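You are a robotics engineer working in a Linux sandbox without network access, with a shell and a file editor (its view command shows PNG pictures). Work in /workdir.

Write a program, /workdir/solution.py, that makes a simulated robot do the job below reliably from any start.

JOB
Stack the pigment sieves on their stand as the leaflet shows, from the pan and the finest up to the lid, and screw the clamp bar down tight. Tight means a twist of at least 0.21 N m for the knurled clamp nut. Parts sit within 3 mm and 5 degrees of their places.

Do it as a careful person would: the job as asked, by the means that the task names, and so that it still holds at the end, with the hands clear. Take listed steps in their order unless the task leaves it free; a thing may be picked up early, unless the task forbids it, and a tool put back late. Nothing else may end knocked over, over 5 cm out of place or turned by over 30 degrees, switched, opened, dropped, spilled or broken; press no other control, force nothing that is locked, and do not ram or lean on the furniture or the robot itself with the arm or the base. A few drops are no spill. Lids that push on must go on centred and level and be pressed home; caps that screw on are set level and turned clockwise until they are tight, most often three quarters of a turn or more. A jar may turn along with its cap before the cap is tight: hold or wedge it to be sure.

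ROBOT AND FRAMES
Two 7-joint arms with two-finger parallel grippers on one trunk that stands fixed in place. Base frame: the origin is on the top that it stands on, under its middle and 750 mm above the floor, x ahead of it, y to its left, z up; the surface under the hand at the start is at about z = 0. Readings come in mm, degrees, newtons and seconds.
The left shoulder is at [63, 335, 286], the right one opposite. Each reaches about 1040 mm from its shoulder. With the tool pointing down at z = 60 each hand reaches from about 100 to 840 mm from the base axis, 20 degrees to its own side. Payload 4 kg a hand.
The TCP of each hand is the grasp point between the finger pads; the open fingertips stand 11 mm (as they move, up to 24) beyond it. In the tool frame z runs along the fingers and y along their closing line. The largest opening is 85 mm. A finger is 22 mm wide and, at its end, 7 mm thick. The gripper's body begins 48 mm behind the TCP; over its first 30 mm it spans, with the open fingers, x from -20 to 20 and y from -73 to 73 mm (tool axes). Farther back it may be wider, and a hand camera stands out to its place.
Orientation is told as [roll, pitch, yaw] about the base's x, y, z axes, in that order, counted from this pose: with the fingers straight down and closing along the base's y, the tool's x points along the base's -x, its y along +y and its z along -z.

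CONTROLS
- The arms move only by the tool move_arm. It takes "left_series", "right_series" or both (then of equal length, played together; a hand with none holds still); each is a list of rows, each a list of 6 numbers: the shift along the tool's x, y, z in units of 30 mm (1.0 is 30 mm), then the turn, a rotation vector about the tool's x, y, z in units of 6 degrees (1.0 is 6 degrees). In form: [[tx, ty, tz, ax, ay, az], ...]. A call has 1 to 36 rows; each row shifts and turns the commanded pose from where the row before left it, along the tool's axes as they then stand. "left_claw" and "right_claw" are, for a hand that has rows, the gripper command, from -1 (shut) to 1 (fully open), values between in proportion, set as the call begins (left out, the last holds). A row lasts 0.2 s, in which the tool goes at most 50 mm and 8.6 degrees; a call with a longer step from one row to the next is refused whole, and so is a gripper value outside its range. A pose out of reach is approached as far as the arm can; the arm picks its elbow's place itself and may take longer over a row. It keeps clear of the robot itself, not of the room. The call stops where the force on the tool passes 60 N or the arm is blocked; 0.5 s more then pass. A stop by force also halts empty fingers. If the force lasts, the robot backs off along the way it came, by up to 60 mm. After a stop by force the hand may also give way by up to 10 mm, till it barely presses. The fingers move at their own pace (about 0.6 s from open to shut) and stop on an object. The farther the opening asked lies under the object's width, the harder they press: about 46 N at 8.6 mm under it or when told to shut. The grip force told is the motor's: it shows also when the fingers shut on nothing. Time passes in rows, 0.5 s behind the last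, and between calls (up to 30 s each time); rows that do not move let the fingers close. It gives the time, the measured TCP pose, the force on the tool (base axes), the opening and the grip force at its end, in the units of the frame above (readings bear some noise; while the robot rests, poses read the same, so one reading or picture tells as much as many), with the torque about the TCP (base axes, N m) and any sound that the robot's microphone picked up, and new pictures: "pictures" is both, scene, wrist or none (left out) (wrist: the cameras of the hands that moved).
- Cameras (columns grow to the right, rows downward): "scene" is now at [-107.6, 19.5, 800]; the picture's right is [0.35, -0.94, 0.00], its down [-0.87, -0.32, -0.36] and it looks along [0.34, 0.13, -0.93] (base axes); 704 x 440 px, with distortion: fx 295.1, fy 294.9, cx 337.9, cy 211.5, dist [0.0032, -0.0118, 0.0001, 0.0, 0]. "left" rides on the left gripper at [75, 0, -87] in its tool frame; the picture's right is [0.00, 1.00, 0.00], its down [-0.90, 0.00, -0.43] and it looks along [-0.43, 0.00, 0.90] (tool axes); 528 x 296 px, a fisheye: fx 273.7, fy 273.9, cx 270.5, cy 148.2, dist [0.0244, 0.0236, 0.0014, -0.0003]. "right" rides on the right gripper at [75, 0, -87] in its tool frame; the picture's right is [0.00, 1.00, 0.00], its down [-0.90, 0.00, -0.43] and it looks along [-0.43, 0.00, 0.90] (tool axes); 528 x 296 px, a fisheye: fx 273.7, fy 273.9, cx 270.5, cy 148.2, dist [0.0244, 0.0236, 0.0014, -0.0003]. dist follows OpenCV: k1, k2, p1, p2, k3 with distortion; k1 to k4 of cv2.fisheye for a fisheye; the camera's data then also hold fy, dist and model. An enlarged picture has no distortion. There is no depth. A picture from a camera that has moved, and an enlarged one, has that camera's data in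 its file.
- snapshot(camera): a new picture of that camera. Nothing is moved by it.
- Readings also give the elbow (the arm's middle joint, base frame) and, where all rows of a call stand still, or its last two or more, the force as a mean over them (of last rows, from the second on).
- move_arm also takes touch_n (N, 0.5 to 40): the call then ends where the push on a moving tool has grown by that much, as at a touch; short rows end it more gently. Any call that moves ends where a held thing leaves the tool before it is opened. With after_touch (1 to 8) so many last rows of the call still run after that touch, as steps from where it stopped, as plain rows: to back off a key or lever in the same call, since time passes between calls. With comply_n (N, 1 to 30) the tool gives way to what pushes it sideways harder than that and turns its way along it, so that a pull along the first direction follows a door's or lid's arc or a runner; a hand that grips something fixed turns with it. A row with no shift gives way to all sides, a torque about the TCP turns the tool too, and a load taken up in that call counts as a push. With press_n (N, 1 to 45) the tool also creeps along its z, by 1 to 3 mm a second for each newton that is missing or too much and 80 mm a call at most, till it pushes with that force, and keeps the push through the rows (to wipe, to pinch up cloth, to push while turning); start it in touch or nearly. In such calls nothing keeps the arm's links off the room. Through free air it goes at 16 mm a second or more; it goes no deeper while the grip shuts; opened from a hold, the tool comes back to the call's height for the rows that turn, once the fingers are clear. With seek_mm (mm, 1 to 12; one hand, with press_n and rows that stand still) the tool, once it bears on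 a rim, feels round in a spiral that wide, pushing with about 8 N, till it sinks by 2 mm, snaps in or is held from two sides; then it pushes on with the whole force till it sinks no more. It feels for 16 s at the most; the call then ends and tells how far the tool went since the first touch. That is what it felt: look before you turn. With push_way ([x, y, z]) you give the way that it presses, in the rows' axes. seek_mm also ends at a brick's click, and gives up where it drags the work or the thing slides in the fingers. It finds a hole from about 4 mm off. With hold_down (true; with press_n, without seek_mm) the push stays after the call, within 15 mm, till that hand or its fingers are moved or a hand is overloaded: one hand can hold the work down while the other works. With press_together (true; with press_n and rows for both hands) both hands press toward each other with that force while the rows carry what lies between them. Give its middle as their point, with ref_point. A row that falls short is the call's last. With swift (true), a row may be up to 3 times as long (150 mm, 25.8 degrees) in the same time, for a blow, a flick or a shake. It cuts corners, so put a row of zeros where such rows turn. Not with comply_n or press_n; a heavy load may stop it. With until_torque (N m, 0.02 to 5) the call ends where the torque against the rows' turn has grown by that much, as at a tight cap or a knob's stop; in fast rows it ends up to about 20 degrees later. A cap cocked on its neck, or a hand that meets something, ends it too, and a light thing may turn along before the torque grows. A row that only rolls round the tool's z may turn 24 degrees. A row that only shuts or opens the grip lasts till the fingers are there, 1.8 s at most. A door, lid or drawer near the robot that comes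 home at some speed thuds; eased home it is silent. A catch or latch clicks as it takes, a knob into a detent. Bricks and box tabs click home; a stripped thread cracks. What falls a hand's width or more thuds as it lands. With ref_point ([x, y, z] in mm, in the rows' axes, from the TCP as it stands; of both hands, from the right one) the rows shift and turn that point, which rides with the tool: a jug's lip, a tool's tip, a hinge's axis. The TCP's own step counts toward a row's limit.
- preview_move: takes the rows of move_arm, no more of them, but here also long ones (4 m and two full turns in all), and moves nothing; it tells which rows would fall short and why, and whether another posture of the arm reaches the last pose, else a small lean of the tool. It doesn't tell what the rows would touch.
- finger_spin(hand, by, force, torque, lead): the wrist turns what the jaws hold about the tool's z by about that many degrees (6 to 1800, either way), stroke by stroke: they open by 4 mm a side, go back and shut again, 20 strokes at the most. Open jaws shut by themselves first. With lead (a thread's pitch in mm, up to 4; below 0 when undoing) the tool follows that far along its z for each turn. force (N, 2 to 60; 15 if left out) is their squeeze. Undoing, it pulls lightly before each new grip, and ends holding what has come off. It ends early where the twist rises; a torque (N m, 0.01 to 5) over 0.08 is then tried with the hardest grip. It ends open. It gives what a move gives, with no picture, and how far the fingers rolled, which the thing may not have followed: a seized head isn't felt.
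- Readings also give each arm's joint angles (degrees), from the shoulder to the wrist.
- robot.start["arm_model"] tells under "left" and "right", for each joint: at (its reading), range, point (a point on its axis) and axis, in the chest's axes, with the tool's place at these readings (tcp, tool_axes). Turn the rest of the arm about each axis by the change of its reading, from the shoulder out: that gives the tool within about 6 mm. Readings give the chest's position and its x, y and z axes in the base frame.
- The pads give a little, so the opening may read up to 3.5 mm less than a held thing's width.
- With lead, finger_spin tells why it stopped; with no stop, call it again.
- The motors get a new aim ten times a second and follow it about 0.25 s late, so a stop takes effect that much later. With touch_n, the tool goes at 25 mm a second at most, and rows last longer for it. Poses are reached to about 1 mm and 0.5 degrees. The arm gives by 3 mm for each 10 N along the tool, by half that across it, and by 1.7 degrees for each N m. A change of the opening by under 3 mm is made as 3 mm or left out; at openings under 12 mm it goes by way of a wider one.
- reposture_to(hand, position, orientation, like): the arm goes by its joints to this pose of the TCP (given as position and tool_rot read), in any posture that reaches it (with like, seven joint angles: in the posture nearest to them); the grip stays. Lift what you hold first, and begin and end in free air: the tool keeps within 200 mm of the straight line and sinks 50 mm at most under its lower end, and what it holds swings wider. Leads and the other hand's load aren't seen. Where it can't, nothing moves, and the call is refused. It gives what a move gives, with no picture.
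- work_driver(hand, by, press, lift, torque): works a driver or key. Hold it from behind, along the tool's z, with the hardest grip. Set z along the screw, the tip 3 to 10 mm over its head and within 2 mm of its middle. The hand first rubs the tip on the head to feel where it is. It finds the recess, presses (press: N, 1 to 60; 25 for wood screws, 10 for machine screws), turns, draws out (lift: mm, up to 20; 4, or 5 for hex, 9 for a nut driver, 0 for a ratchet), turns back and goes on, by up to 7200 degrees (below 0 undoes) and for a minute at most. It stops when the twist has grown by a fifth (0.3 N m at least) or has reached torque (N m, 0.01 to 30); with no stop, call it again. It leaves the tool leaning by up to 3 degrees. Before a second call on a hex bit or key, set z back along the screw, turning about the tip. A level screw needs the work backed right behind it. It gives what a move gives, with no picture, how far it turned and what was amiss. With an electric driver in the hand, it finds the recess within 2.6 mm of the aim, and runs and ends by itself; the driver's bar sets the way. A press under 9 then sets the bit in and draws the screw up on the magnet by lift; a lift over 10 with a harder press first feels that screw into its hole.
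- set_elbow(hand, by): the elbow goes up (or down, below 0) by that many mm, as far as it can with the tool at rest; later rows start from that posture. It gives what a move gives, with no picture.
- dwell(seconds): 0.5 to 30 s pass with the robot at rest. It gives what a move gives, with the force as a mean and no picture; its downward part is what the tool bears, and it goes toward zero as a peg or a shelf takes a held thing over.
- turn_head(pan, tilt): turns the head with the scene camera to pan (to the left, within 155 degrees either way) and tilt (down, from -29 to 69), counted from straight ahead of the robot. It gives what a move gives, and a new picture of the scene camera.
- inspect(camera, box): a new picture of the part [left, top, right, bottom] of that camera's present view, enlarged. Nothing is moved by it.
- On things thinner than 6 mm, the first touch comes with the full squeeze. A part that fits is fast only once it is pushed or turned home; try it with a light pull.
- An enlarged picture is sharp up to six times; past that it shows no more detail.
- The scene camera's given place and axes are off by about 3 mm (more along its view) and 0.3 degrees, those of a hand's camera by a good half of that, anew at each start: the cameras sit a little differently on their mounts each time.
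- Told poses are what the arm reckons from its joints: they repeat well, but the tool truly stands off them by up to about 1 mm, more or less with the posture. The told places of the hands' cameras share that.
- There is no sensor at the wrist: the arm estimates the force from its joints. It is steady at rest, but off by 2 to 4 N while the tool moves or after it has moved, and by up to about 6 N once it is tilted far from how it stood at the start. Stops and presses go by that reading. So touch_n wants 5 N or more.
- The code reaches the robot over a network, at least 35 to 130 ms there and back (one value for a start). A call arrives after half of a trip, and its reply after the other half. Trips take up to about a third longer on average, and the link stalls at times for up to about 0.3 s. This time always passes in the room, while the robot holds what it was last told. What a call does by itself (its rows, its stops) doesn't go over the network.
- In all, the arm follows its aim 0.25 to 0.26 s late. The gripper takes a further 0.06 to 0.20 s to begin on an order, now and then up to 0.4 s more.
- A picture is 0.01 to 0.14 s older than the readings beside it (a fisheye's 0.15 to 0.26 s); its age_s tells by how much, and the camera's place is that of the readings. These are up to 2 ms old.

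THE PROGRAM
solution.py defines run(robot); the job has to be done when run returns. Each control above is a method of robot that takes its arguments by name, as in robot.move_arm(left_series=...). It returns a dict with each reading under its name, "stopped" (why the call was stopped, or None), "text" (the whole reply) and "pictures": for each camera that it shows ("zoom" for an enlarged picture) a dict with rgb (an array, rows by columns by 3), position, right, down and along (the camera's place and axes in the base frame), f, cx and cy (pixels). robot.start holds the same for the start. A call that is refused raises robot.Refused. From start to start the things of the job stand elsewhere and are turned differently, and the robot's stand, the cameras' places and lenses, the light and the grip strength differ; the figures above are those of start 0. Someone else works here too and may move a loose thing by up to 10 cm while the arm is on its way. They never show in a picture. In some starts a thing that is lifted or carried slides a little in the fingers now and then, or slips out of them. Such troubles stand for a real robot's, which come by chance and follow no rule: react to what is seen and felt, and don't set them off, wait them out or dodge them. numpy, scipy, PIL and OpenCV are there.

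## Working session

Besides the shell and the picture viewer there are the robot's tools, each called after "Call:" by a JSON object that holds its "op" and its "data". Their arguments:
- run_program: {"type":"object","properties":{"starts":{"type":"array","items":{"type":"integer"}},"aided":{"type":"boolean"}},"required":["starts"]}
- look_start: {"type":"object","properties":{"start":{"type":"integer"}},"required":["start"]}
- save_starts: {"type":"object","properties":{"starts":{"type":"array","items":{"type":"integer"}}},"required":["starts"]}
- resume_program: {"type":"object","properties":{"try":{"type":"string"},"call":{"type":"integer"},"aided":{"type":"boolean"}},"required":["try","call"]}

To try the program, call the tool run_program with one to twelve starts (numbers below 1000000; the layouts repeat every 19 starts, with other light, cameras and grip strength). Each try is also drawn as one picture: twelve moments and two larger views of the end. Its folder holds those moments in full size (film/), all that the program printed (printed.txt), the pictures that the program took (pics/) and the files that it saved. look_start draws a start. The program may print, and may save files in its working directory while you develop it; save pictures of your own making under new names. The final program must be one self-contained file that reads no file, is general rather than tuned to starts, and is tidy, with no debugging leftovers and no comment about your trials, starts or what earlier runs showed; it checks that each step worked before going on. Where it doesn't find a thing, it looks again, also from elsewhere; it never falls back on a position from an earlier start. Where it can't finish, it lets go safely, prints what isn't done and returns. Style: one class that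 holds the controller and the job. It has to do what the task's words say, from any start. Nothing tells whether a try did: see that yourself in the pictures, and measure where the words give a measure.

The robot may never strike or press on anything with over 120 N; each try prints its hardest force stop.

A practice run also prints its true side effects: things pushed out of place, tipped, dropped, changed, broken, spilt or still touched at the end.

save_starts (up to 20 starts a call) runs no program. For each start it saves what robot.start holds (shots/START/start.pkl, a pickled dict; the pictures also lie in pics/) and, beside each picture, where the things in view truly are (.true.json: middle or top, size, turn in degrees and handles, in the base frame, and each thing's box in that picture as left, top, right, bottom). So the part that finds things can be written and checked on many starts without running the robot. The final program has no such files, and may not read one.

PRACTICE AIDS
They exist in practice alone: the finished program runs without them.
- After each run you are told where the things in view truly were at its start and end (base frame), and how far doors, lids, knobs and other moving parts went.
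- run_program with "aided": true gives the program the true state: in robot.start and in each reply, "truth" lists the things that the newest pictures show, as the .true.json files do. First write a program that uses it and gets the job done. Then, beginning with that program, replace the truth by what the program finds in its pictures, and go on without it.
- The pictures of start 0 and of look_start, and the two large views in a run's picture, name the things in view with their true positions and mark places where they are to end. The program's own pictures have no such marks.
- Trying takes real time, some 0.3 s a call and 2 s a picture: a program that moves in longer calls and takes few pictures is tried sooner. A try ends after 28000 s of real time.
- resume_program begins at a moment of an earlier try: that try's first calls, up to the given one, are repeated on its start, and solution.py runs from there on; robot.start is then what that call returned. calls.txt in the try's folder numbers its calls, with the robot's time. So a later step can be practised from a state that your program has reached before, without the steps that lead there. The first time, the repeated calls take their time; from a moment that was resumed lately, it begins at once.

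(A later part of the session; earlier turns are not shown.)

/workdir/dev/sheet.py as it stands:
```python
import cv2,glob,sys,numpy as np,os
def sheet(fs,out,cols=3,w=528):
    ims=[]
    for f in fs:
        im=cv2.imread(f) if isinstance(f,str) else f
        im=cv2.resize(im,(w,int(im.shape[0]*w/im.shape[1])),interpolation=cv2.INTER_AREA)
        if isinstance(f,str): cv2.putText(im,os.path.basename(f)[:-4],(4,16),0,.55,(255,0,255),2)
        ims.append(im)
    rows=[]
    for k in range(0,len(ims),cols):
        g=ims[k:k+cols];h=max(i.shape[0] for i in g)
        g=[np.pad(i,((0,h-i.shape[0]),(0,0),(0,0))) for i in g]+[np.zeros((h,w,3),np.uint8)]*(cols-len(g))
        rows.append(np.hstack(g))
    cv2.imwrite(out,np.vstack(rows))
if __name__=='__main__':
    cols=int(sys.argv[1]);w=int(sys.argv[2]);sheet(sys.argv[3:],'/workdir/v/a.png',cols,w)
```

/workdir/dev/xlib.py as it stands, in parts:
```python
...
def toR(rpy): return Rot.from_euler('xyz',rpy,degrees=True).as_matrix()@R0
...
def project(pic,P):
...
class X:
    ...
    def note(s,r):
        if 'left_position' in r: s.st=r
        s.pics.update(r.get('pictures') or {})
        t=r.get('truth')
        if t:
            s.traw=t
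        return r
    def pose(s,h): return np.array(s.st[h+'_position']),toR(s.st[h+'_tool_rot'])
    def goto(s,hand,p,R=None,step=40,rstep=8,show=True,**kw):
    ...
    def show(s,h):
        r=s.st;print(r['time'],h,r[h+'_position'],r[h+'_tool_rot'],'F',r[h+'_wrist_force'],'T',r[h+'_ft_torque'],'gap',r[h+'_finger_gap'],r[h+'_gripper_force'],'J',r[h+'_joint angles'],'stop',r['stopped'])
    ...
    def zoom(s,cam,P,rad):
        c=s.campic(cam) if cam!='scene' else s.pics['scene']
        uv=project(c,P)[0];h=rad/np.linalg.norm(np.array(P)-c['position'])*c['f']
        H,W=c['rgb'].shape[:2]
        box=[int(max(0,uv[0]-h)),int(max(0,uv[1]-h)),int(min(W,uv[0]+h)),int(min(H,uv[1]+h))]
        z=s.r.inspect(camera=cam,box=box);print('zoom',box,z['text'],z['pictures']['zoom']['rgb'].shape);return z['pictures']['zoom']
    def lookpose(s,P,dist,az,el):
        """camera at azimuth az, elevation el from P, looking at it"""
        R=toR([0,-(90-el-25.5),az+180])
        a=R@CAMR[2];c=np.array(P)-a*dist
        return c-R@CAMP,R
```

View /workdir/v/a.png

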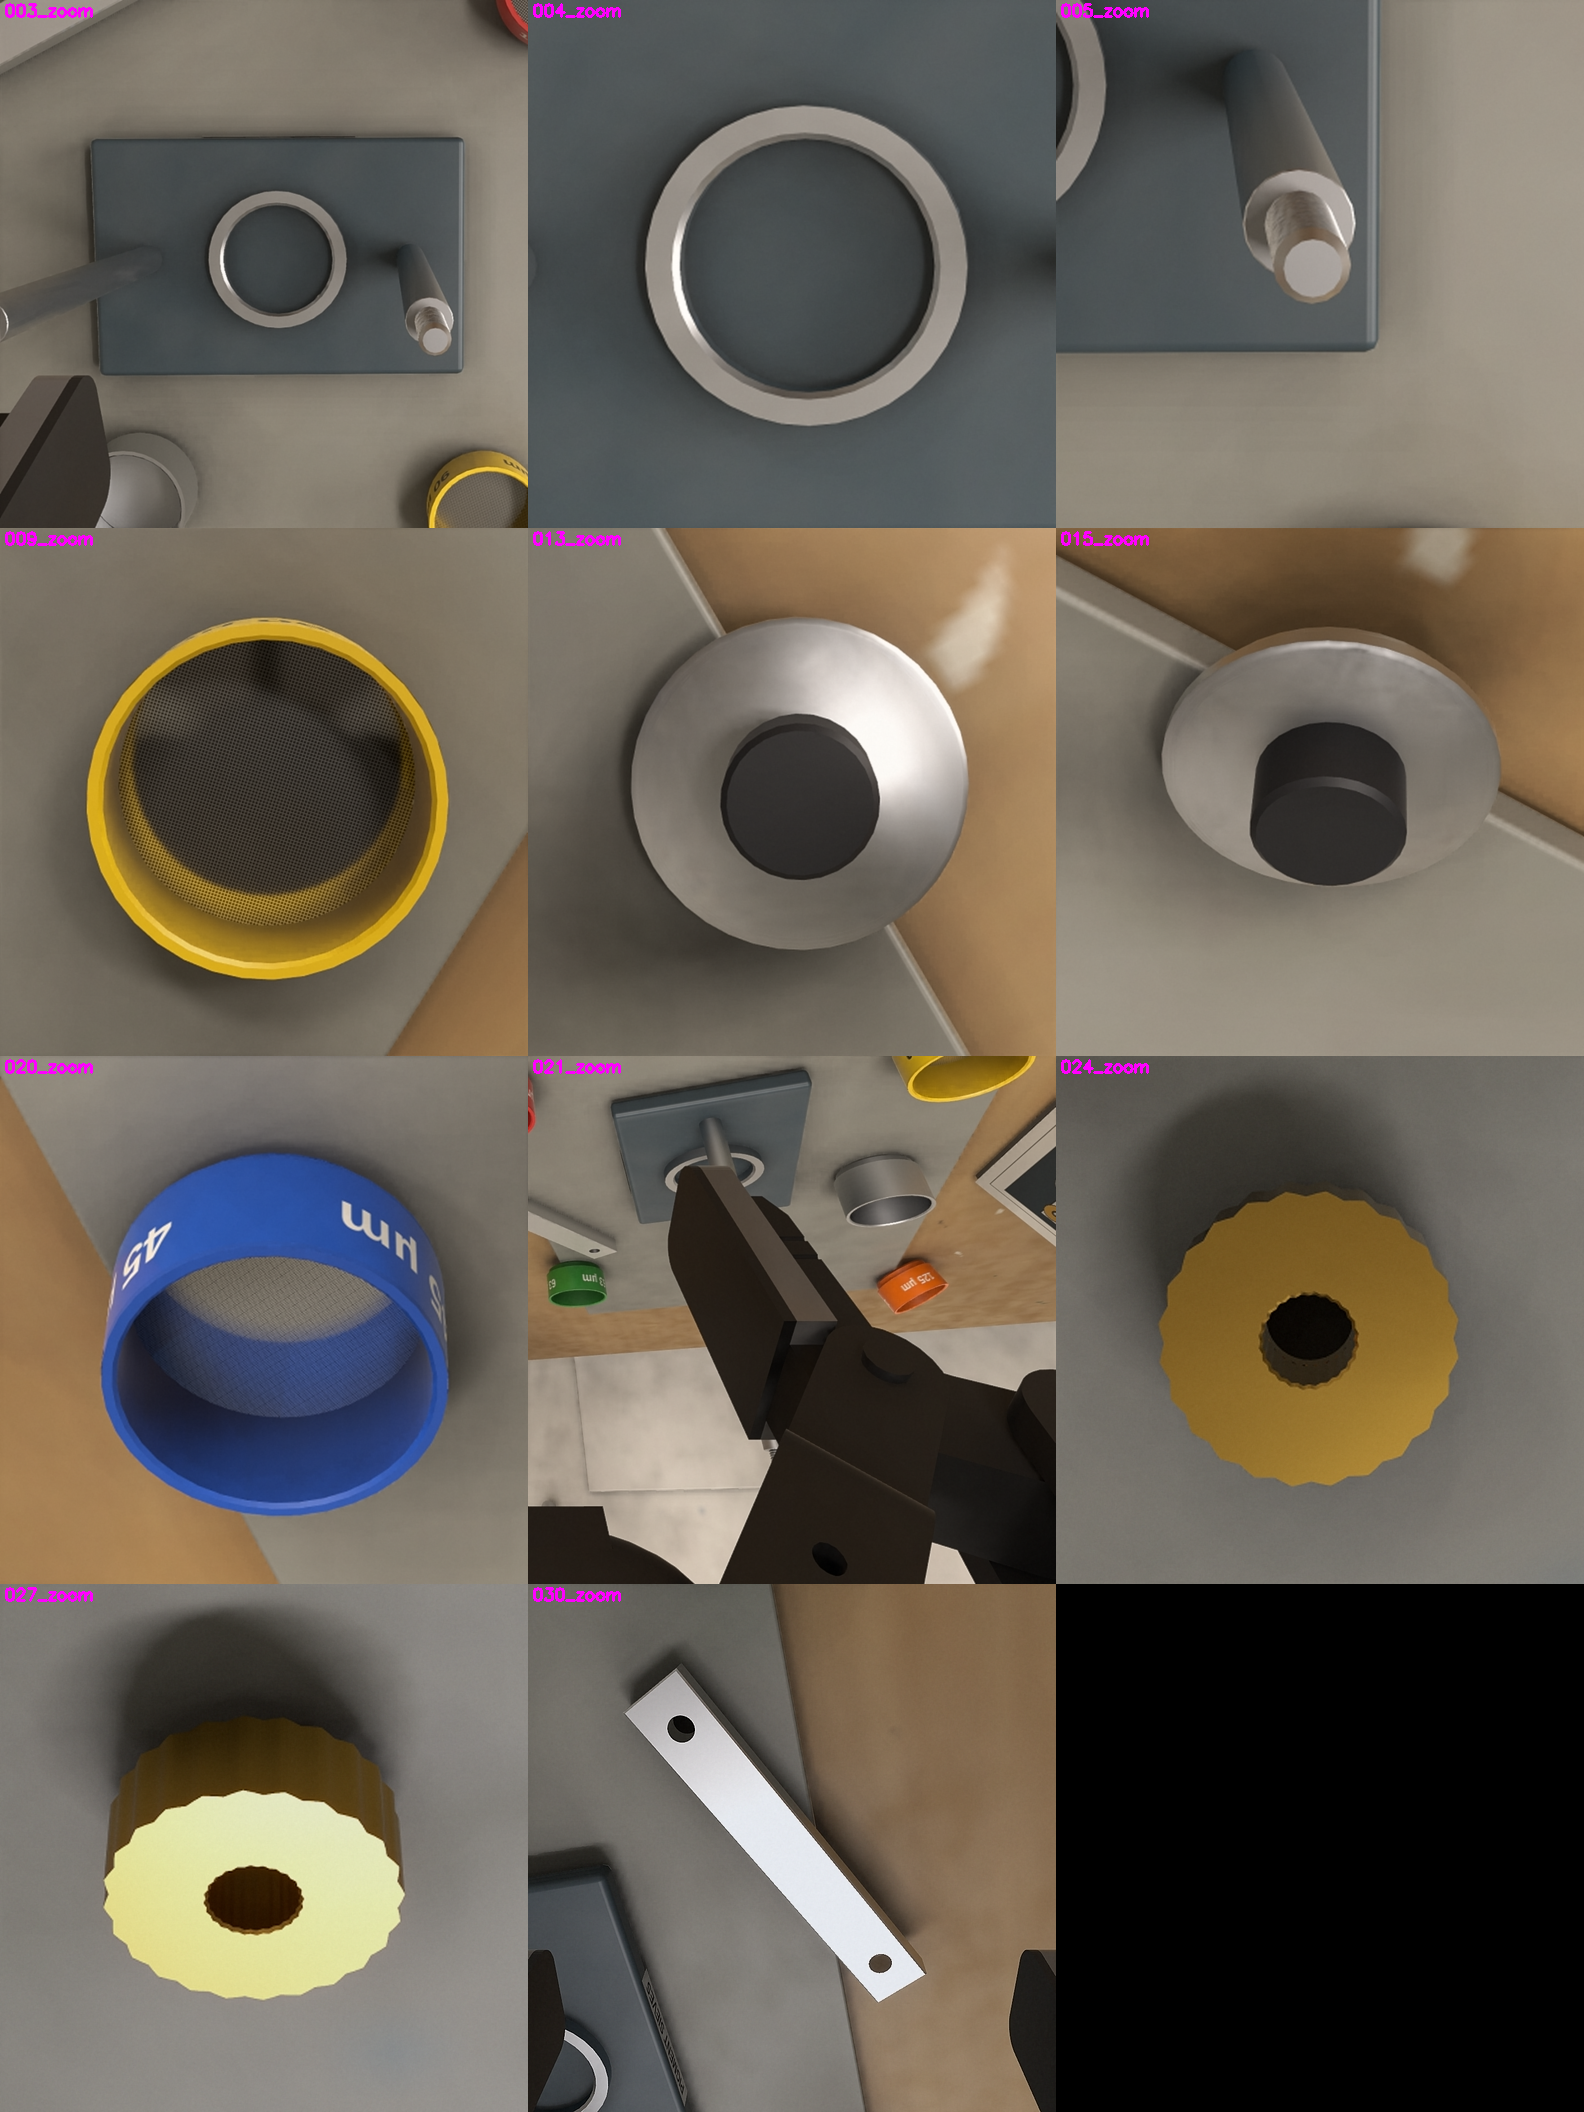

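```bash
cd /workdir; cat >> dev/xlib.py <<'EOF'
class Arm:
    def __init__(s,m,chest):
        s.at=np.array(m['at']);s.pt=np.array(m['point'])+chest;s.ax=np.array(m['axis']);s.ax/=np.linalg.norm(s.ax,axis=1)[:,None]
        s.tcp=np.array(m['tcp'])+chest;s.R=Rot.from_matrix(np.array(m['tool_axes']).T).as_matrix();s.rng=np.array(m['range'])
    def fk(s,q):
        R=np.eye(3);t=np.zeros(3);pts=[];axs=[]
        for i in range(7):
            pts.append(R@s.pt[i]+t);axs.append(R@s.ax[i])
            Ri=Rot.from_rotvec(s.ax[i]*np.radians(q[i]-s.at[i])).as_matrix()
            t=t+R@(s.pt[i]-Ri@s.pt[i]);R=R@Ri
        return R@s.tcp+t,R@s.R,np.array(pts),np.array(axs)
    def ik(s,p,R,q0,it=60):
        q=np.array(q0,float)
        for _ in range(it):
            pc,Rc,pts,axs=s.fk(q)
            e=np.r_[(p-pc)/300,Rot.from_matrix(R@Rc.T).as_rotvec()]
            J=np.vstack([np.cross(axs,pc-pts).T/300,axs.T]);J[:,2]=0
            d=J.T@np.linalg.solve(J@J.T+1e-3*np.eye(6),e);d*=min(1,0.4/np.abs(d).max())
            q+=np.degrees(d)
        return (q+180)%360-180,np.linalg.norm(e)
EOF
python3 - <<'EOF'
import sys;sys.path.insert(0,'/workdir/dev')
from xlib import *
np.set_printoptions(precision=1,suppress=True,linewidth=200)
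for i in range(19):
    s=pickle.load(open(f'/workdir/shots/{i}/start.pkl','rb'))
    print(i,s['left_joint angles'],s['right_joint angles'])
s=pickle.load(open(f'/workdir/shots/1/start.pkl','rb'))
for h in ('left','right'):
    a=Arm(s['arm_model'][h],np.array(s['chest position']))
    print(a.fk(np.zeros(7)))
    for p in ([400,0,250],[330,150,50],[520,0,50],[185,100,20],[180,330,20],[180,-330,20],[690,-280,20]):
        for yaw in (90,180,-90):
            print(h,p,yaw,*a.ik(np.array(p),toR([0,0,yaw]),[0,20,0,90,0,70,0]))
EOF
```

```text
0 [32.3, 26.8, -8.9, 59.5, 4.0, 93.9, 140.1] [111.5, -37.8, 75.8, 99.3, 36.5, 91.1, 141.5]
1 [46.7, 30.4, 13.2, 53.6, -6.7, 96.6, 144.0] [25.2, 18.9, 59.1, 98.8, -17.1, 72.0, -142.1]
2 [-10.3, 22.0, -30.5, 90.0, 11.6, 71.2, 157.9] [21.8, 11.9, -20.2, 89.1, 4.2, 79.7, 137.7]
3 [-15.8, 9.3, -37.1, 98.6, 5.9, 74.0, 157.4] [-2.3, 19.5, -41.3, 80.5, 12.7, 84.7, 141.5]
4 [26.6, 13.2, -16.6, 85.0, 3.7, 82.2, 136.7] [29.3, 24.8, 68.6, 84.5, -23.0, 86.2, -141.1]
5 [-47.7, 26.0, -76.3, 87.6, 25.2, 86.1, 151.1] [39.5, 12.5, -0.6, 79.8, 0.2, 87.5, 139.9]
6 [-0.5, 11.9, -27.9, 82.3, 5.5, 87.2, 152.8] [-16.1, 15.6, -50.2, 83.5, 12.0, 86.3, 146.2]
7 [-14.3, 25.6, -41.2, 86.9, 17.2, 74.0, 151.2] [7.8, 22.3, -32.4, 82.2, 12.1, 78.9, 139.3]
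8 [17.5, 9.3, -22.4, 88.4, 3.7, 83.1, 140.0] [-27.6, 30.8, -57.4, 81.0, 25.8, 82.0, 150.5]
9 [-14.1, 15.9, -43.2, 98.8, 11.5, 69.8, 148.0] [-0.2, 19.9, -39.2, 81.1, 12.5, 83.4, 141.2]
10 [-4.4, 12.4, -30.5, 93.6, 6.5, 75.7, 152.9] [-36.8, 33.4, -77.1, 85.2, 32.5, 86.9, 140.4]
11 [20.2, 19.5, 41.4, 86.4, -13.0, 79.0, -158.0] [10.6, 35.1, -29.6, 68.9, 16.7, 80.1, 141.5]
12 [-46.9, 30.8, -79.7, 91.6, 30.6, 83.4, 144.9] [5.1, 18.7, -49.7, 80.3, 14.1, 87.3, 126.1]
13 [24.6, 13.0, -18.2, 88.6, 4.1, 79.0, 136.8] [32.2, 29.0, 67.3, 82.7, -26.6, 85.7, -145.6]
14 [36.4, 27.4, -2.7, 58.3, 1.2, 94.3, 141.4] [-46.4, 35.3, -86.7, 89.2, 35.3, 88.7, 139.6]
15 [-54.8, 28.6, -78.1, 101.1, 29.2, 74.6, 149.8] [35.2, 16.8, -8.8, 89.6, 2.6, 73.8, 135.6]
16 [45.6, 35.3, 3.4, 44.7, -1.8, 99.9, 137.0] [-7.8, 30.2, 38.0, 75.4, -18.3, 80.5, -135.1]
17 [38.2, 21.7, 65.6, 82.4, -19.6, 88.3, -153.7] [10.4, 24.0, -29.1, 87.1, 12.1, 72.0, 138.9]
18 [-6.5, 20.7, -43.2, 92.2, 14.6, 72.9, 140.7] [-15.2, 16.1, -48.3, 89.3, 12.2, 80.0, 145.9]
(array([  59.8,  328.4, 1330.4]), array([[-1., -0., -0.],
       [ 0., -1., -0.],
       [-0., -0.,  1.]]), array([[  59.9,  329.9,  157.4],
       [  59.9,  335.3,  285.7],
       [  59.9,  341.6,  496.1],
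       [  59.9,  335.2,  706.5],
       [  59.9,  328.9,  914.9],
       [  59.8,  328.8, 1020.9],
       [  59.8,  328.5, 1188.4]]), array([[ 0.,  0., -1.],
       [-0.,  1.,  0.],
       [-0.,  0.,  1.],
       [ 0.,  1.,  0.],
       [-0., -0.,  1.],
       [ 0.,  1.,  0.],
       [-0., -0.,  1.]]))
left [400, 0, 250] 90 [44.  25.1  0.  84.9 -0.  70.  46.1] 8.453474992827374e-16
left [400, 0, 250] 180 [ 43.9  25.1   0.   84.9  -0.   70.  -43.9] 1.5369741406770155e-15
left [400, 0, 250] -90 [  44.    25.1    0.    84.9   -0.    70.  -134. ] 6.786152424209404e-16
left [330, 150, 50] 90 [ 33.4  29.6   0.  128.6   0.   21.8  56.6] 7.831028322156651e-16
left [330, 150, 50] 180 [ 33.4  29.6   0.  128.6   0.   21.8 -33.4] 9.962574229923928e-16
left [330, 150, 50] -90 [  33.4   29.6    0.   128.6    0.    21.8 -123.4] 8.080693048189649e-16
left [520, 0, 50] 90 [35.5 49.9  0.  79.1  0.  51.1 54.5] 4.048067101290727e-16
left [520, 0, 50] 180 [ 35.5  49.8   0.   79.1   0.   51.1 -35.5] 5.222753758765045e-16
left [520, 0, 50] -90 [  35.5   49.8    0.    79.1    0.    51.1 -125.5] 1.1539190683266473e-15
left [185, 100, 20] 90 [ 61.1  32.2   0.  140.9   0.    6.8  28.9] 9.494863446586256e-16
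left [185, 100, 20] 180 [ 61.1  32.2   0.  141.    0.    6.8 -61.1] 1.2960840507518594e-15
left [185, 100, 20] -90 [  61.1   32.2    0.   141.     0.     6.8 -151.1] 9.738850006625748e-16
left [180, 330, 20] 90 [ -0.7  41.4   0.  168.8  -0.  -30.2  90.7] 6.084026232368357e-16
left [180, 330, 20] 180 [ -0.8  41.4   0.  168.8  -0.  -30.2   0.8] 1.0453223276734478e-15
left [180, 330, 20] -90 [ -0.7  41.5   0.  168.8  -0.  -30.3 -89.3] 7.801297647818459e-16
left [180, -330, 20] 90 [79.6 65.8  0.  48.3  0.  65.9 10.4] 6.806016069362164e-16
left [180, -330, 20] 180 [ 79.6  65.8   0.   48.3   0.   65.9 -79.6] 9.909622369664153e-16
left [180, -330, 20] -90 [  79.6   65.8    0.    48.3    0.    65.9 -169.6] 7.754448012452191e-16
left [690, -280, 20] 90 [44.  78.7  0.  19.4 -0.  77.4 46. ] 0.4131478316852005
left [690, -280, 20] 180 [ 44.   78.7   0.   19.4  -0.   77.4 -44. ] 0.4128327426561053
left [690, -280, 20] -90 [  44.    83.9    0.     7.8   -0.    85.7 -133.9] 0.4491346984557218
(array([  60. , -328.7, 1330.4]), array([[-1., -0.,  0.],
       [ 0., -1., -0.],
       [ 0., -0.,  1.]]), array([[  59.9, -330.1,  157.4],
       [  59.9, -335.5,  285.7],
       [  59.9, -341.8,  496.1],
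       [  59.9, -335.4,  706.6],
       [  60. , -329.1,  915. ],
       [  60. , -329. , 1020.9],
       [  60. , -328.7, 1188.4]]), array([[ 0.,  0.,  1.],
       [ 0.,  1.,  0.],
       [-0.,  0., -1.],
       [ 0.,  1.,  0.],
       [-0.,  0., -1.],
       [ 0.,  1.,  0.],
       [-0.,  0., -1.]]))
right [400, 0, 250] 90 [  44.    25.1    0.    84.9   -0.    70.  -134. ] 5.141639349471659e-16
right [400, 0, 250] 180 [ 44.   25.1   0.   84.9  -0.   70.  -44. ] 4.512948930794351e-16
right [400, 0, 250] -90 [44.  25.1  0.  84.9 -0.  70.  46. ] 6.345178314087263e-16
right [330, 150, 50] 90 [  60.5   48.2    0.    82.8   -0.    48.9 -150.5] 7.868430635303949e-16
right [330, 150, 50] 180 [ 60.5  48.2   0.   82.8  -0.   48.9 -60.5] 1.228603403626926e-15
right [330, 150, 50] -90 [60.5 48.2  0.  82.8 -0.  48.9 29.5] 1.0841545017308577e-15
right [520, 0, 50] 90 [  35.5   49.8    0.    79.1   -0.    51.1 -125.5] 3.053371436186058e-16
right [520, 0, 50] 180 [ 35.5  49.8   0.   79.1  -0.   51.1 -35.5] 8.026607582699103e-16
right [520, 0, 50] -90 [35.5 49.9  0.  79.1 -0.  51.1 54.5] 4.50590335409888e-16
right [185, 100, 20] 90 [  73.6   42.3    0.   106.1   -0.    31.6 -163.6] 1.2218385536553616e-15
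right [185, 100, 20] 180 [ 73.6  42.3   0.  106.1  -0.   31.6 -73.6] 7.491982284558857e-16
right [185, 100, 20] -90 [ 73.6  42.3   0.  106.1  -0.   31.6  16.4] 1.3412700240205911e-15
right [180, 330, 20] 90 [  79.6   65.8    0.    48.3   -0.    65.9 -169.6] 8.516990777725117e-16
right [180, 330, 20] 180 [ 79.6  65.8   0.   48.3  -0.   65.9 -79.6] 8.228815645457259e-16
right [180, 330, 20] -90 [79.6 65.8  0.  48.3 -0.  65.9 10.5] 8.510791251916546e-16
right [180, -330, 20] 90 [ -0.6  41.6   0.  168.8  -0.  -30.4 -89.3] 8.594937271631935e-16
right [180, -330, 20] 180 [ -0.7  41.5   0.  168.8  -0.  -30.4   0.7] 2.55636329965385e-15
right [180, -330, 20] -90 [ -0.7  41.5   0.  168.8  -0.  -30.3  90.7] 1.4414670637625706e-15
right [690, -280, 20] 90 [  4.4  60.1   0.   61.7  -0.   58.2 -94.4] 7.203067955853844e-16
right [690, -280, 20] 180 [ 4.4 60.1  0.  61.7 -0.  58.2 -4.4] 8.673044238795866e-16
right [690, -280, 20] -90 [ 4.4 60.1  0.  61.7 -0.  58.2 85.6] 1.0639657883840332e-15
```

```bash
cd /workdir; cat > solution.py <<'EOF'
import sys,os;sys.path.insert(0,'/workdir/dev')
from xlib import *
def run(robot):
    x=X(robot);log=[]
    def shot(tag,P,rad):
        z=x.zoom('left',P,rad);log.append((tag,z,x.pose('right'),x.st['right_finger_gap']))
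    x.goto('left',[330,200,374],toR([0,0,90]))
    x.goto('left',[330,200,374],toR([0,0,180]))
    x.goto('left',[330,200,374],toR([0,0,260]))
    G=np.array([330,-300,280.])
    x.goto('right',G+[0,-50,0],toR([0,0,90]))
    p,R=x.lookpose(G+[0,0,70],450,90,8)
    x.goto('left',p,R,pictures='both')
    for yaw,claw in ((90,1),(90,0.27),(90,-0.35),(180,-0.35),(180,1),(270,1),(270,0.27)):
        x.goto('right',G,toR([0,0,yaw]),claw=claw);x.note(robot.dwell(seconds=1))
        shot(f'g{yaw}_{claw}',G+[0,0,70],130)
    # from below
    x.goto('right',G+[0,-50,50],toR([0,0,180]),claw=1)
    x.goto('right',G+[0,0,50],toR([-70,0,180]));x.note(robot.dwell(seconds=1))
    shot('tip',G+[0,-70,50],130)
    x.goto('right',G,toR([0,0,180]))
    x.goto('right',[205,-256,200],toR([0,0,180]))
    x.goto('right',[205,-256,30],toR([0,0,180]),pictures='wrist')
    x.goto('right',[205,-256,30],toR([0,0,180]),claw=-1);x.note(robot.dwell(seconds=1));x.show('right')
    x.goto('right',[205,-256,200],toR([0,0,180]),pictures='wrist')
    x.zoom('right',[205,-256,200],45)
    x.goto('right',G+[0,100,110],toR([0,0,270]));x.note(robot.dwell(seconds=1))
    shot('sieve',G+[0,100,110],45)
    x.goto('right',G+[0,100,220],toR([0,0,270]));x.note(robot.dwell(seconds=1))
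    shot('sieve2',G+[0,100,220],45)
    print(x.traw)
    pickle.dump(log,open('log.pkl','wb'))
EOF
```

```text
(no output)
```

Call:
{"op": "run_program", "data": {"starts": [1], "aided": true}}

```text
start 1: the program ran to its end; ended at 61 s after 43 calls; force stops 0; side effects: none; picture: runs/004_start1/film.png
truly, at the start (base frame, mm): steel pan middle [441.0, -119.0, 27.0], turned -50.0 degrees; blue test sieve middle [222.0, 236.0, 25.0], turned 108.0 degrees; green test sieve middle [205.0, -256.0, 25.0], turned 8.0 degrees; yellow test sieve middle [451.0, 45.0, 25.0], turned 102.0 degrees; orange test sieve middle [506.0, -373.0, 21.0], turned -177.0 degrees; red test sieve middle [209.0, 76.0, 25.0], turned -36.0 degrees; sieve lid middle [309.0, 309.0, 22.0], turned -1.0 degrees; clamp bar middle [206.0, -129.0, 17.0], turned -63.0 degrees; knurled clamp nut middle [373.0, -389.0, 18.0], turned -116.0 degrees; knurled clamp nut middle [361.0, -303.0, 18.0], turned -29.0 degrees; pigment sieves leaflet middle [652.0, 12.0, 133.0], turned -100.0 degrees; sieve stand middle [330.0, -50.0, 110.0], turned -90.0 degrees; pigment sieves work board middle [345.0, -50.0, 5.0], turned -90.0 degrees; wet room sliding door middle [559.0, -873.0, 311.0], slid to 1060.0 (shut 0.0, open 1060.0)
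truly, at the end (base frame, mm): steel pan middle [441.0, -119.0, 27.0], turned -50.0 degrees; blue test sieve middle [222.0, 236.0, 25.0], turned 108.0 degrees; green test sieve middle [205.0, -256.0, 25.0], turned 8.0 degrees; yellow test sieve middle [451.0, 45.0, 25.0], turned 102.0 degrees; orange test sieve middle [506.0, -373.0, 21.0], turned -177.0 degrees; red test sieve middle [209.0, 76.0, 25.0], turned -36.0 degrees; sieve lid middle [309.0, 309.0, 22.0], turned -1.0 degrees; clamp bar middle [206.0, -129.0, 17.0], turned -63.0 degrees; knurled clamp nut middle [373.0, -389.0, 18.0], turned -116.0 degrees; knurled clamp nut middle [361.0, -303.0, 18.0], turned -29.0 degrees; sieve stand middle [330.0, -50.0, 110.0], turned -90.0 degrees; pigment sieves work board middle [345.0, -50.0, 5.0], turned -90.0 degrees
truly, parts that move: wet room sliding door slides from 0 (shut) to 1060 (open) mm: 1060 at the start, 1060 to 1060 on the way, 1060 at the end
1.6, 144.9, -4.6, 38.6, -19.0] stop None
53.4 right [204.7, -255.6, 199.7] [0.1, 0.1, 180.0] F [1.8, -0.1, 0.3] T [-0.06, 0.28, 0.04] gap 0.0 38.2 J [-18.3, -14.9, -33.9, 138.1, -9.9, 54.7, -9.0] stop None
zoom [163, 113, 379, 296] 2.11 times; it has an f, cx and cy of its own (528, 528, 3)
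56.4 right [329.9, -200.6, 390.0] [-0.1, -0.1, -89.8] F [-0.4, 0.3, 0.3] T [0.0, -0.19, 0.07] gap 0.0 38.0 J [-0.9, -1.4, -25.2, 92.5, -0.6, 88.9, 65.9] stop None
zoom [234, 132, 305, 203] 7.20 times; it has an f, cx and cy of its own (528, 528, 3)
59.2 right [329.7, -200.4, 500.2] [-0.1, 0.2, -89.9] F [-0.6, 0.3, -0.3] T [0.03, 0.07, -0.03] gap 0.0 38.3 J [0.6, 1.1, -25.2, 69.9, 0.3, 109.1, 64.4] stop None
zoom [235, 219, 304, 289] 6.47 times; it has an f, cx and cy of its own (528, 528, 3)
[{'name': 'steel pan', 'centre': [441.0, -119.0, 27.0], 'size': [54.0, 54.0, 32.0], 'yaw': -50.0, 'tilt': 0, 'foot_top_z': [11.0, 43.0]}, {'name': 'blue test sieve', 'centre': [222.0, 236.0, 25.0], 'size': [54.0, 54.0, 28.0], 'yaw': 108.0, 'tilt': 0, 'foot_top_z': [11.0, 39.0]}, {'name': 'green test sieve', 'centre': [205.0, -256.0, 25.0], 'size': [54.0, 54.0, 28.0], 'yaw': 8.0, 'tilt': 0, 'foot_top_z': [11.0, 39.0]}, {'name': 'yellow test sieve', 'centre': [451.0, 45.0, 25.0], 'size': [54.0, 54.0, 28.0], 'yaw': 102.0, 'tilt': 0, 'foot_top_z': [11.0, 39.0]}, {'name': 'orange test sieve', 'centre': [506.0, -373.0, 21.0], 'size': [54.0, 54.0, 28.0], 'yaw': -177.0, 'tilt': 21, 'foot_top_z': [-2.0, 44.0]}, {'name': 'red test sieve', 'centre': [209.0, 76.0, 25.0], 'size': [54.0, 54.0, 28.0], 'yaw': -36.0, 'tilt': 0, 'foot_top_z': [11.0, 39.0]}, {'name': 'sieve lid', 'centre': [309.0, 309.0, 22.0], 'size': [54.0, 54.0, 22.0], 'yaw': -1.0, 'tilt': 0, 'foot_top_z': [11.0, 33.0]}, {'name': 'clamp bar', 'centre': [206.0, -129.0, 17.0], 'size': [152.0, 24.0, 12.0], 'yaw': -63.0, 'tilt': 0, 'foot_top_z': [11.0, 23.0]}, {'name': 'knurled clamp nut', 'centre': [373.0, -389.0, 18.0], 'size': [28.0, 28.0, 14.0], 'yaw': -116.0, 'tilt': 0, 'foot_top_z': [11.0, 25.0]}, {'name': 'knurled clamp nut', 'centre':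 [361.0, -303.0, 18.0], 'size': [28.0, 28.0, 14.0], 'yaw': -29.0, 'tilt': 0, 'foot_top_z': [11.0, 25.0]}, {'name': 'sieve stand', 'centre': [330.0, -50.0, 110.0], 'size': [170.0, 110.0, 199.0], 'yaw': -90.0, 'tilt': 0, 'foot_top_z': [11.0, 210.0]}, {'name': 'pigment sieves work board', 'centre': [345.0, -50.0, 5.0], 'size': [720.0, 300.0, 10.0], 'yaw': -90.0, 'tilt': 0, 'foot_top_z': [0.0, 11.0]}]
```

```bash
cd /workdir; cut -c1-230 runs/004_start1/printed.txt | grep -v '^zoom'| grep -v '^\['; python3 - <<'EOF'
import sys;sys.path.insert(0,'/workdir/dev')
from xlib import *
from sheet import sheet
log=pickle.load(open('runs/004_start1/log.pkl','rb'))
ims=[]
for tag,z,(p,R),gap in log[:8]:
    # rectify on plane through tool axis facing the camera
    c=np.array(z['position']);v=R.T@(c-p)
    k=int(np.argmax(np.abs(v)));ax={0:(1,2),1:(0,2),2:(1,0)}[k]
    S=2.4
    a=np.arange(-120,120,1/S);b=np.arange(-200,40,1/S) if k!=2 else np.arange(-100,140,1/S)
    A,B=np.meshgrid(a,b);T=np.zeros(A.shape+(3,));T[...,ax[0]]=A;T[...,ax[1]]=B
    if k==2:T[...,2]=-70
    uv=project(z,T.reshape(-1,3)@R.T+p).reshape(A.shape+(2,)).astype(np.float32)
    im=cv2.remap(z['rgb'][:,:,::-1],uv[...,0],uv[...,1],cv2.INTER_LINEAR)
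    im=(255*(im/255.)**0.6).astype(np.uint8)
    o=im.copy()
    for g in range(-200,140,20):
        cv2.line(o,(int((g+120)*S),0),(int((g+120)*S),600),(0,255,0),1);cv2.line(o,(0,int((g-b[0])*S)),(600,int((g-b[0])*S)),(0,255,0),1)
    im=cv2.addWeighted(im,.7,o,.3,0)
    for g in range(-200,140,20):
        cv2.putText(im,str(g),(int((g+120)*S),570),0,.35,(0,0,255));cv2.putText(im,str(g),(0,int((g-b[0])*S)),0,.35,(0,0,255))
    cv2.putText(im,f'{tag} gap {gap} cam {v.round()}',(30,15),0,.5,(255,0,255),2)
    ims.append(im)
sheet(ims,'v/a.png',3,576)
EOF
```

```text
3.0 left [329.5, 200.3, 373.4] [-0.1, 0.2, 90.3] F [0.2, 0.1, 0.0] T [0.25, 0.04, -0.01] gap 85.1 0.0 J [49.9, -3.0, 23.3, 97.0, 1.0, 85.6, 63.0] stop None
5.9 left [329.6, 199.9, 374.1] [-0.3, 0.0, 179.7] F [-1.1, 0.1, 0.3] T [0.1, -0.15, 0.11] gap 85.1 0.0 J [44.4, -2.4, 17.8, 96.4, 1.0, 86.0, -26.4] stop None
8.7 left [329.3, 199.7, 373.7] [0.0, 0.0, -99.8] F [-0.7, -0.4, 1.3] T [0.09, 0.12, 0.06] gap 85.1 0.1 J [39.9, -2.4, 13.7, 96.5, 0.6, 85.8, -106.6] stop None
11.6 right [329.9, -349.6, 279.0] [-0.3, 0.0, 90.0] F [0.2, -0.7, 0.6] T [0.21, -0.03, 0.14] gap 85.1 0.0 J [38.6, -5.5, 39.9, 116.1, 3.8, 67.9, -90.3] stop None
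13.8 left [331.6, 31.4, 428.5] [0.2, -56.5, -90.0] F [-1.2, 1.1, -2.1] T [-0.53, 0.0, 0.23] gap 85.1 0.1 J [33.7, -4.0, 23.8, 113.5, -58.6, 70.5, -78.5] stop None
14.8 right [329.7, -299.4, 280.9] [0.2, 0.1, 90.2] F [0.4, -0.4, 0.4] T [-0.14, 0.0, -0.03] gap 85.1 0.0 J [41.9, -4.3, 33.5, 115.2, 2.6, 68.7, -99.2] stop None
17.6 right [329.6, -299.9, 279.7] [0.2, -0.1, 90.2] F [0.1, -0.6, 0.5] T [-0.05, 0.02, -0.03] gap 54.4 0.1 J [41.7, -4.3, 33.7, 115.3, 2.4, 68.4, -98.8] stop None
20.5 right [330.6, -300.2, 279.9] [-0.2, 0.4, 89.7] F [-0.7, -0.2, 0.3] T [-0.01, -0.05, 0.05] gap 27.2 0.0 J [41.9, -4.5, 33.1, 115.5, 3.1, 68.1, -100.2] stop None
25.1 right [329.5, -300.3, 280.0] [-0.3, -0.1, -179.8] F [0.8, -0.1, 0.0] T [0.07, 0.1, 0.0] gap 27.2 0.1 J [51.6, -5.3, 42.6, 115.7, 3.6, 68.3, -10.2] stop None
28.1 right [329.9, -300.2, 279.9] [0.2, -0.1, 179.9] F [0.4, 0.1, -0.2] T [-0.15, -0.09, 0.08] gap 85.1 0.0 J [51.7, -5.1, 42.3, 115.6, 3.9, 68.4, -11.0] stop None
32.6 right [329.8, -299.6, 280.1] [0.2, 0.2, -89.5] F [0.0, -0.6, -0.3] T [0.03, 0.02, 0.09] gap 85.1 0.1 J [61.7, -6.9, 50.9, 115.9, 5.6, 68.3, 77.5] stop None
35.5 right [329.8, -299.9, 280.1] [0.2, -0.1, -90.3] F [-0.3, -0.2, -0.2] T [-0.03, -0.12, 0.08] gap 54.4 0.1 J [61.6, -6.8, 50.6, 115.9, 5.7, 68.4, 76.5] stop None
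40.1 right [330.7, -350.1, 330.7] [0.1, -0.3, -180.0] F [0.3, 1.0, 0.6] T [-0.21, 0.12, 0.03] gap 85.1 0.1 J [45.4, -8.3, 43.4, 107.8, 5.9, 78.7, -3.5] stop None
42.6 right [329.6, -299.7, 329.7] [-70.2, 0.2, -180.0] F [3.2, -1.4, 0.6] T [-0.07, -0.03, 0.36] gap 85.1 0.1 J [-8.5, 29.7, 49.9, 116.6, -45.3, 116.6, 79.0] stop None
46.6 right [330.6, -299.8, 280.4] [0.1, -0.2, -180.0] F [0.0, 0.3, 1.3] T [-0.07, 0.04, 0.04] gap 85.1 0.0 J [32.9, -3.6, 25.2, 115.0, 1.8, 68.5, -8.3] stop None
48.0 right [204.1, -256.2, 199.5] [0.2, 0.0, -180.0] F [1.2, -0.4, 1.3] T [-0.02, 0.1, 0.12] gap 85.1 0.1 J [32.0, -12.4, 4.0, 139.1, 1.3, 53.4, -28.8] stop None
49.7 right [205.4, -255.9, 151.6] [0.1, 0.2, 179.9] F [0.7, -0.5, 1.1] T [0.03, 0.07, 0.06] gap 85.1 0.1 J [-4.0, -4.8, -28.0, 145.0, -3.3, 39.1, -21.5] stop None
50.9 right [205.8, -256.1, 149.3] [0.1, 0.0, 179.9] F [-0.2, -0.3, 0.4] T [0.01, -0.03, 0.13] gap 0.0 37.5 J [-19.1, -4.5, -41.6, 144.9, -4.6, 38.6, -19.0] stop None
52.5 right [205.8, -256.1, 149.3] [0.1, 0.0, 179.9] F [-0.2, -0.3, 0.3] T [0.02, -0.04, 0.13] gap 0.0 37.9 J [-19.0, -4.5, -41.6, 144.9, -4.6, 38.6, -19.0] stop None
53.4 right [204.7, -255.6, 199.7] [0.1, 0.1, 180.0] F [1.8, -0.1, 0.3] T [-0.06, 0.28, 0.04] gap 0.0 38.2 J [-18.3, -14.9, -33.9, 138.1, -9.9, 54.7, -9.0] stop None
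56.4 right [329.9, -200.6, 390.0] [-0.1, -0.1, -89.8] F [-0.4, 0.3, 0.3] T [0.0, -0.19, 0.07] gap 0.0 38.0 J [-0.9, -1.4, -25.2, 92.5, -0.6, 88.9, 65.9] stop None
59.2 right [329.7, -200.4, 500.2] [-0.1, 0.2, -89.9] F [-0.6, 0.3, -0.3] T [0.03, 0.07, -0.03] gap 0.0 38.3 J [0.6, 1.1, -25.2, 69.9, 0.3, 109.1, 64.4] stop None
```

View /workdir/v/a.png

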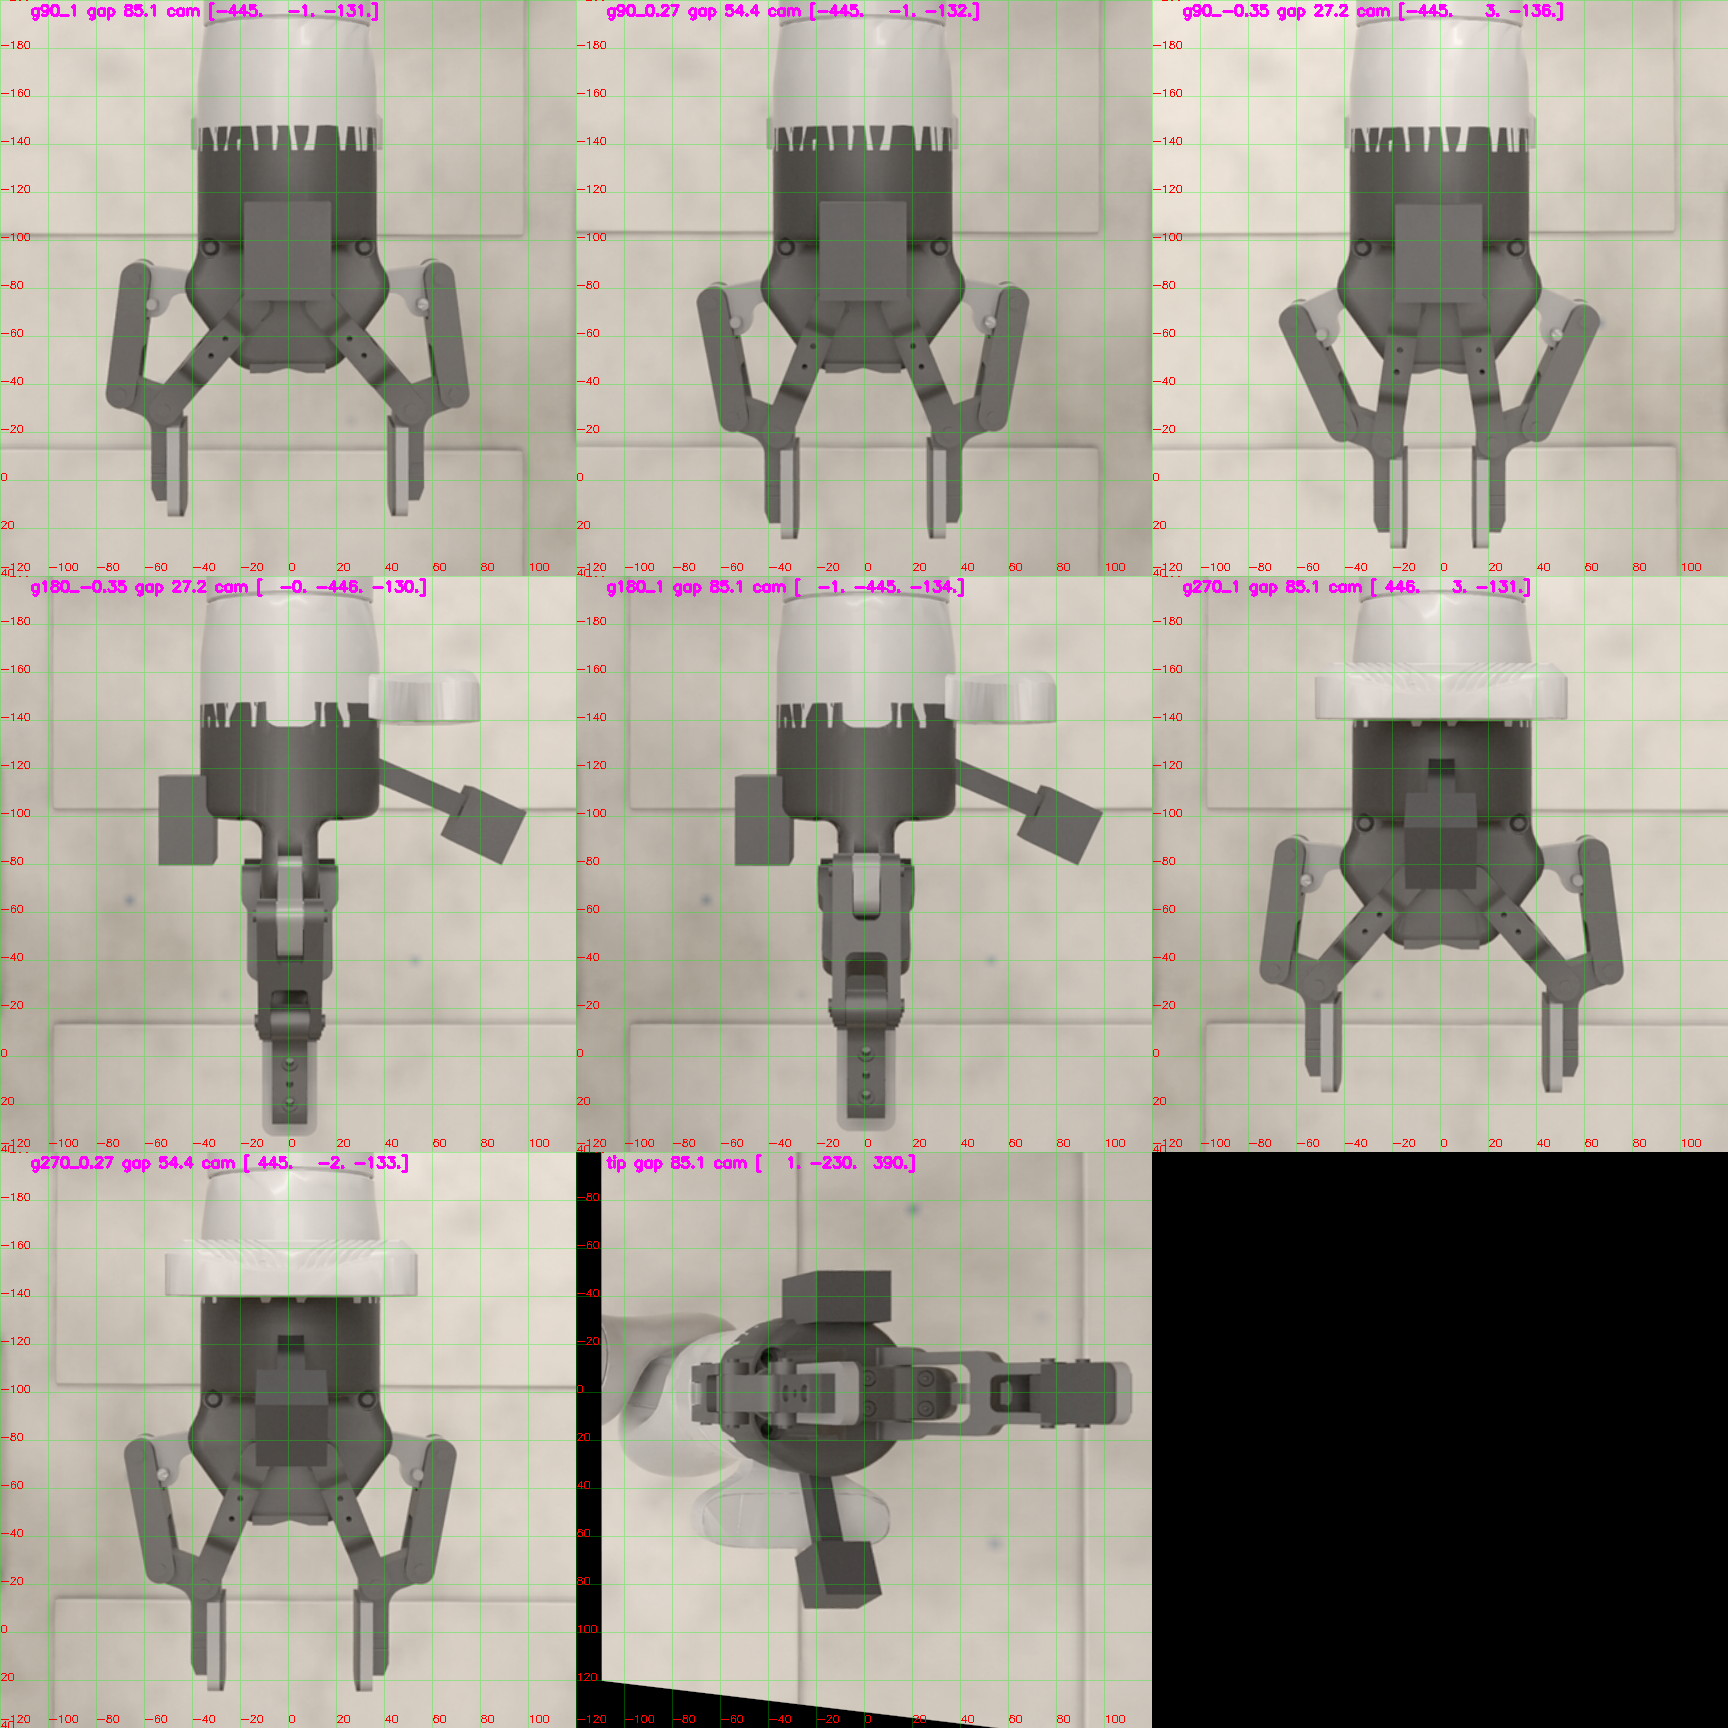

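```bash
cd /workdir; cat > solution.py <<'EOF'
import sys,os;sys.path.insert(0,'/workdir/dev')
from xlib import *
def run(robot):
    x=X(robot);log=[]
    def shot(h,tag,P,rad):
        z=x.zoom(h,P,rad);log.append((tag,z,np.array(P,float),rad))
    x.goto('left',[400,250,374],toR([0,0,90]))
    x.goto('left',[400,250,374],toR([0,0,180]))
    r=x.note(robot.set_elbow(hand='left',by=300));print(r['text'])
    for i in range(5):
        x.note(robot.move_arm(left_series=[[0]*6]));x.show('left')
    for i in range(6):
        x.note(robot.move_arm(left_series=[[0,0,1/30,0,0,0]]));x.show('left')
    for i in range(4):
        x.note(robot.move_arm(left_series=[[0,0,0.2,0,0,0]]*3));x.show('left')
    for i in range(4):
        x.goto('left',[400,250,340],toR([0,0,180]))
    x.note(robot.dwell(seconds=1));x.show('left')
    r=robot.preview_move(left_series=[[0,0,3,0,0,0],[-8,0,7,0,0,0]]);print(r)
    r=robot.preview_move(left_series=[[0,0,3,0,0,0]]);print(r)
    x.goto('left',[400,250,374],toR([0,0,260]))
    x.goto('right',[400,-350,350],toR([0,0,90]))
    x.goto('right',[400,-350,350],toR([0,0,140]))
    r=x.note(robot.set_elbow(hand='right',by=300));x.show('right')
    # side views, left camera near (470,260,45)
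    p,R=x.lookpose([400,0,25],300,72,6)
    x.goto('left',p+[0,0,200],R);x.goto('left',p,R,pictures='both')
    shot('left','yellow',[451,45,25],36);shot('left','ring',[330,-50,25],60);shot('left','pan',[441,-119,27],50)
    x.goto('left',p+[0,0,160],R,pictures='wrist')
    shot('left','stud1',[330,12,195],45);shot('left','stud2',[330,-112,195],50)
    x.goto('left',p+[0,0,250],R)
    p,R=x.lookpose([309,309,22],200,10,8)
    x.goto('left',p+[0,0,250],R);x.goto('left',p,R,pictures='both')
    shot('left','lid',[309,309,22],36);shot('left','blue',[222,236,25],40)
    x.goto('left',p+[0,0,250],R)
    p,R=x.lookpose([441,-119,27],200,-80,6)
    x.goto('right',p+[0,0,200],R);x.goto('right',p,R,pictures='both')
    shot('right','pan2',[441,-119,27],36);shot('right','ring2',[330,-50,25],60)
    x.goto('right',p+[0,0,160],R,pictures='wrist')
    shot('right','stud1b',[330,12,195],45);shot('right','stud2b',[330,-112,195],35)
    pickle.dump(log,open('log.pkl','wb'))
EOF
```

```text
(no output)
```

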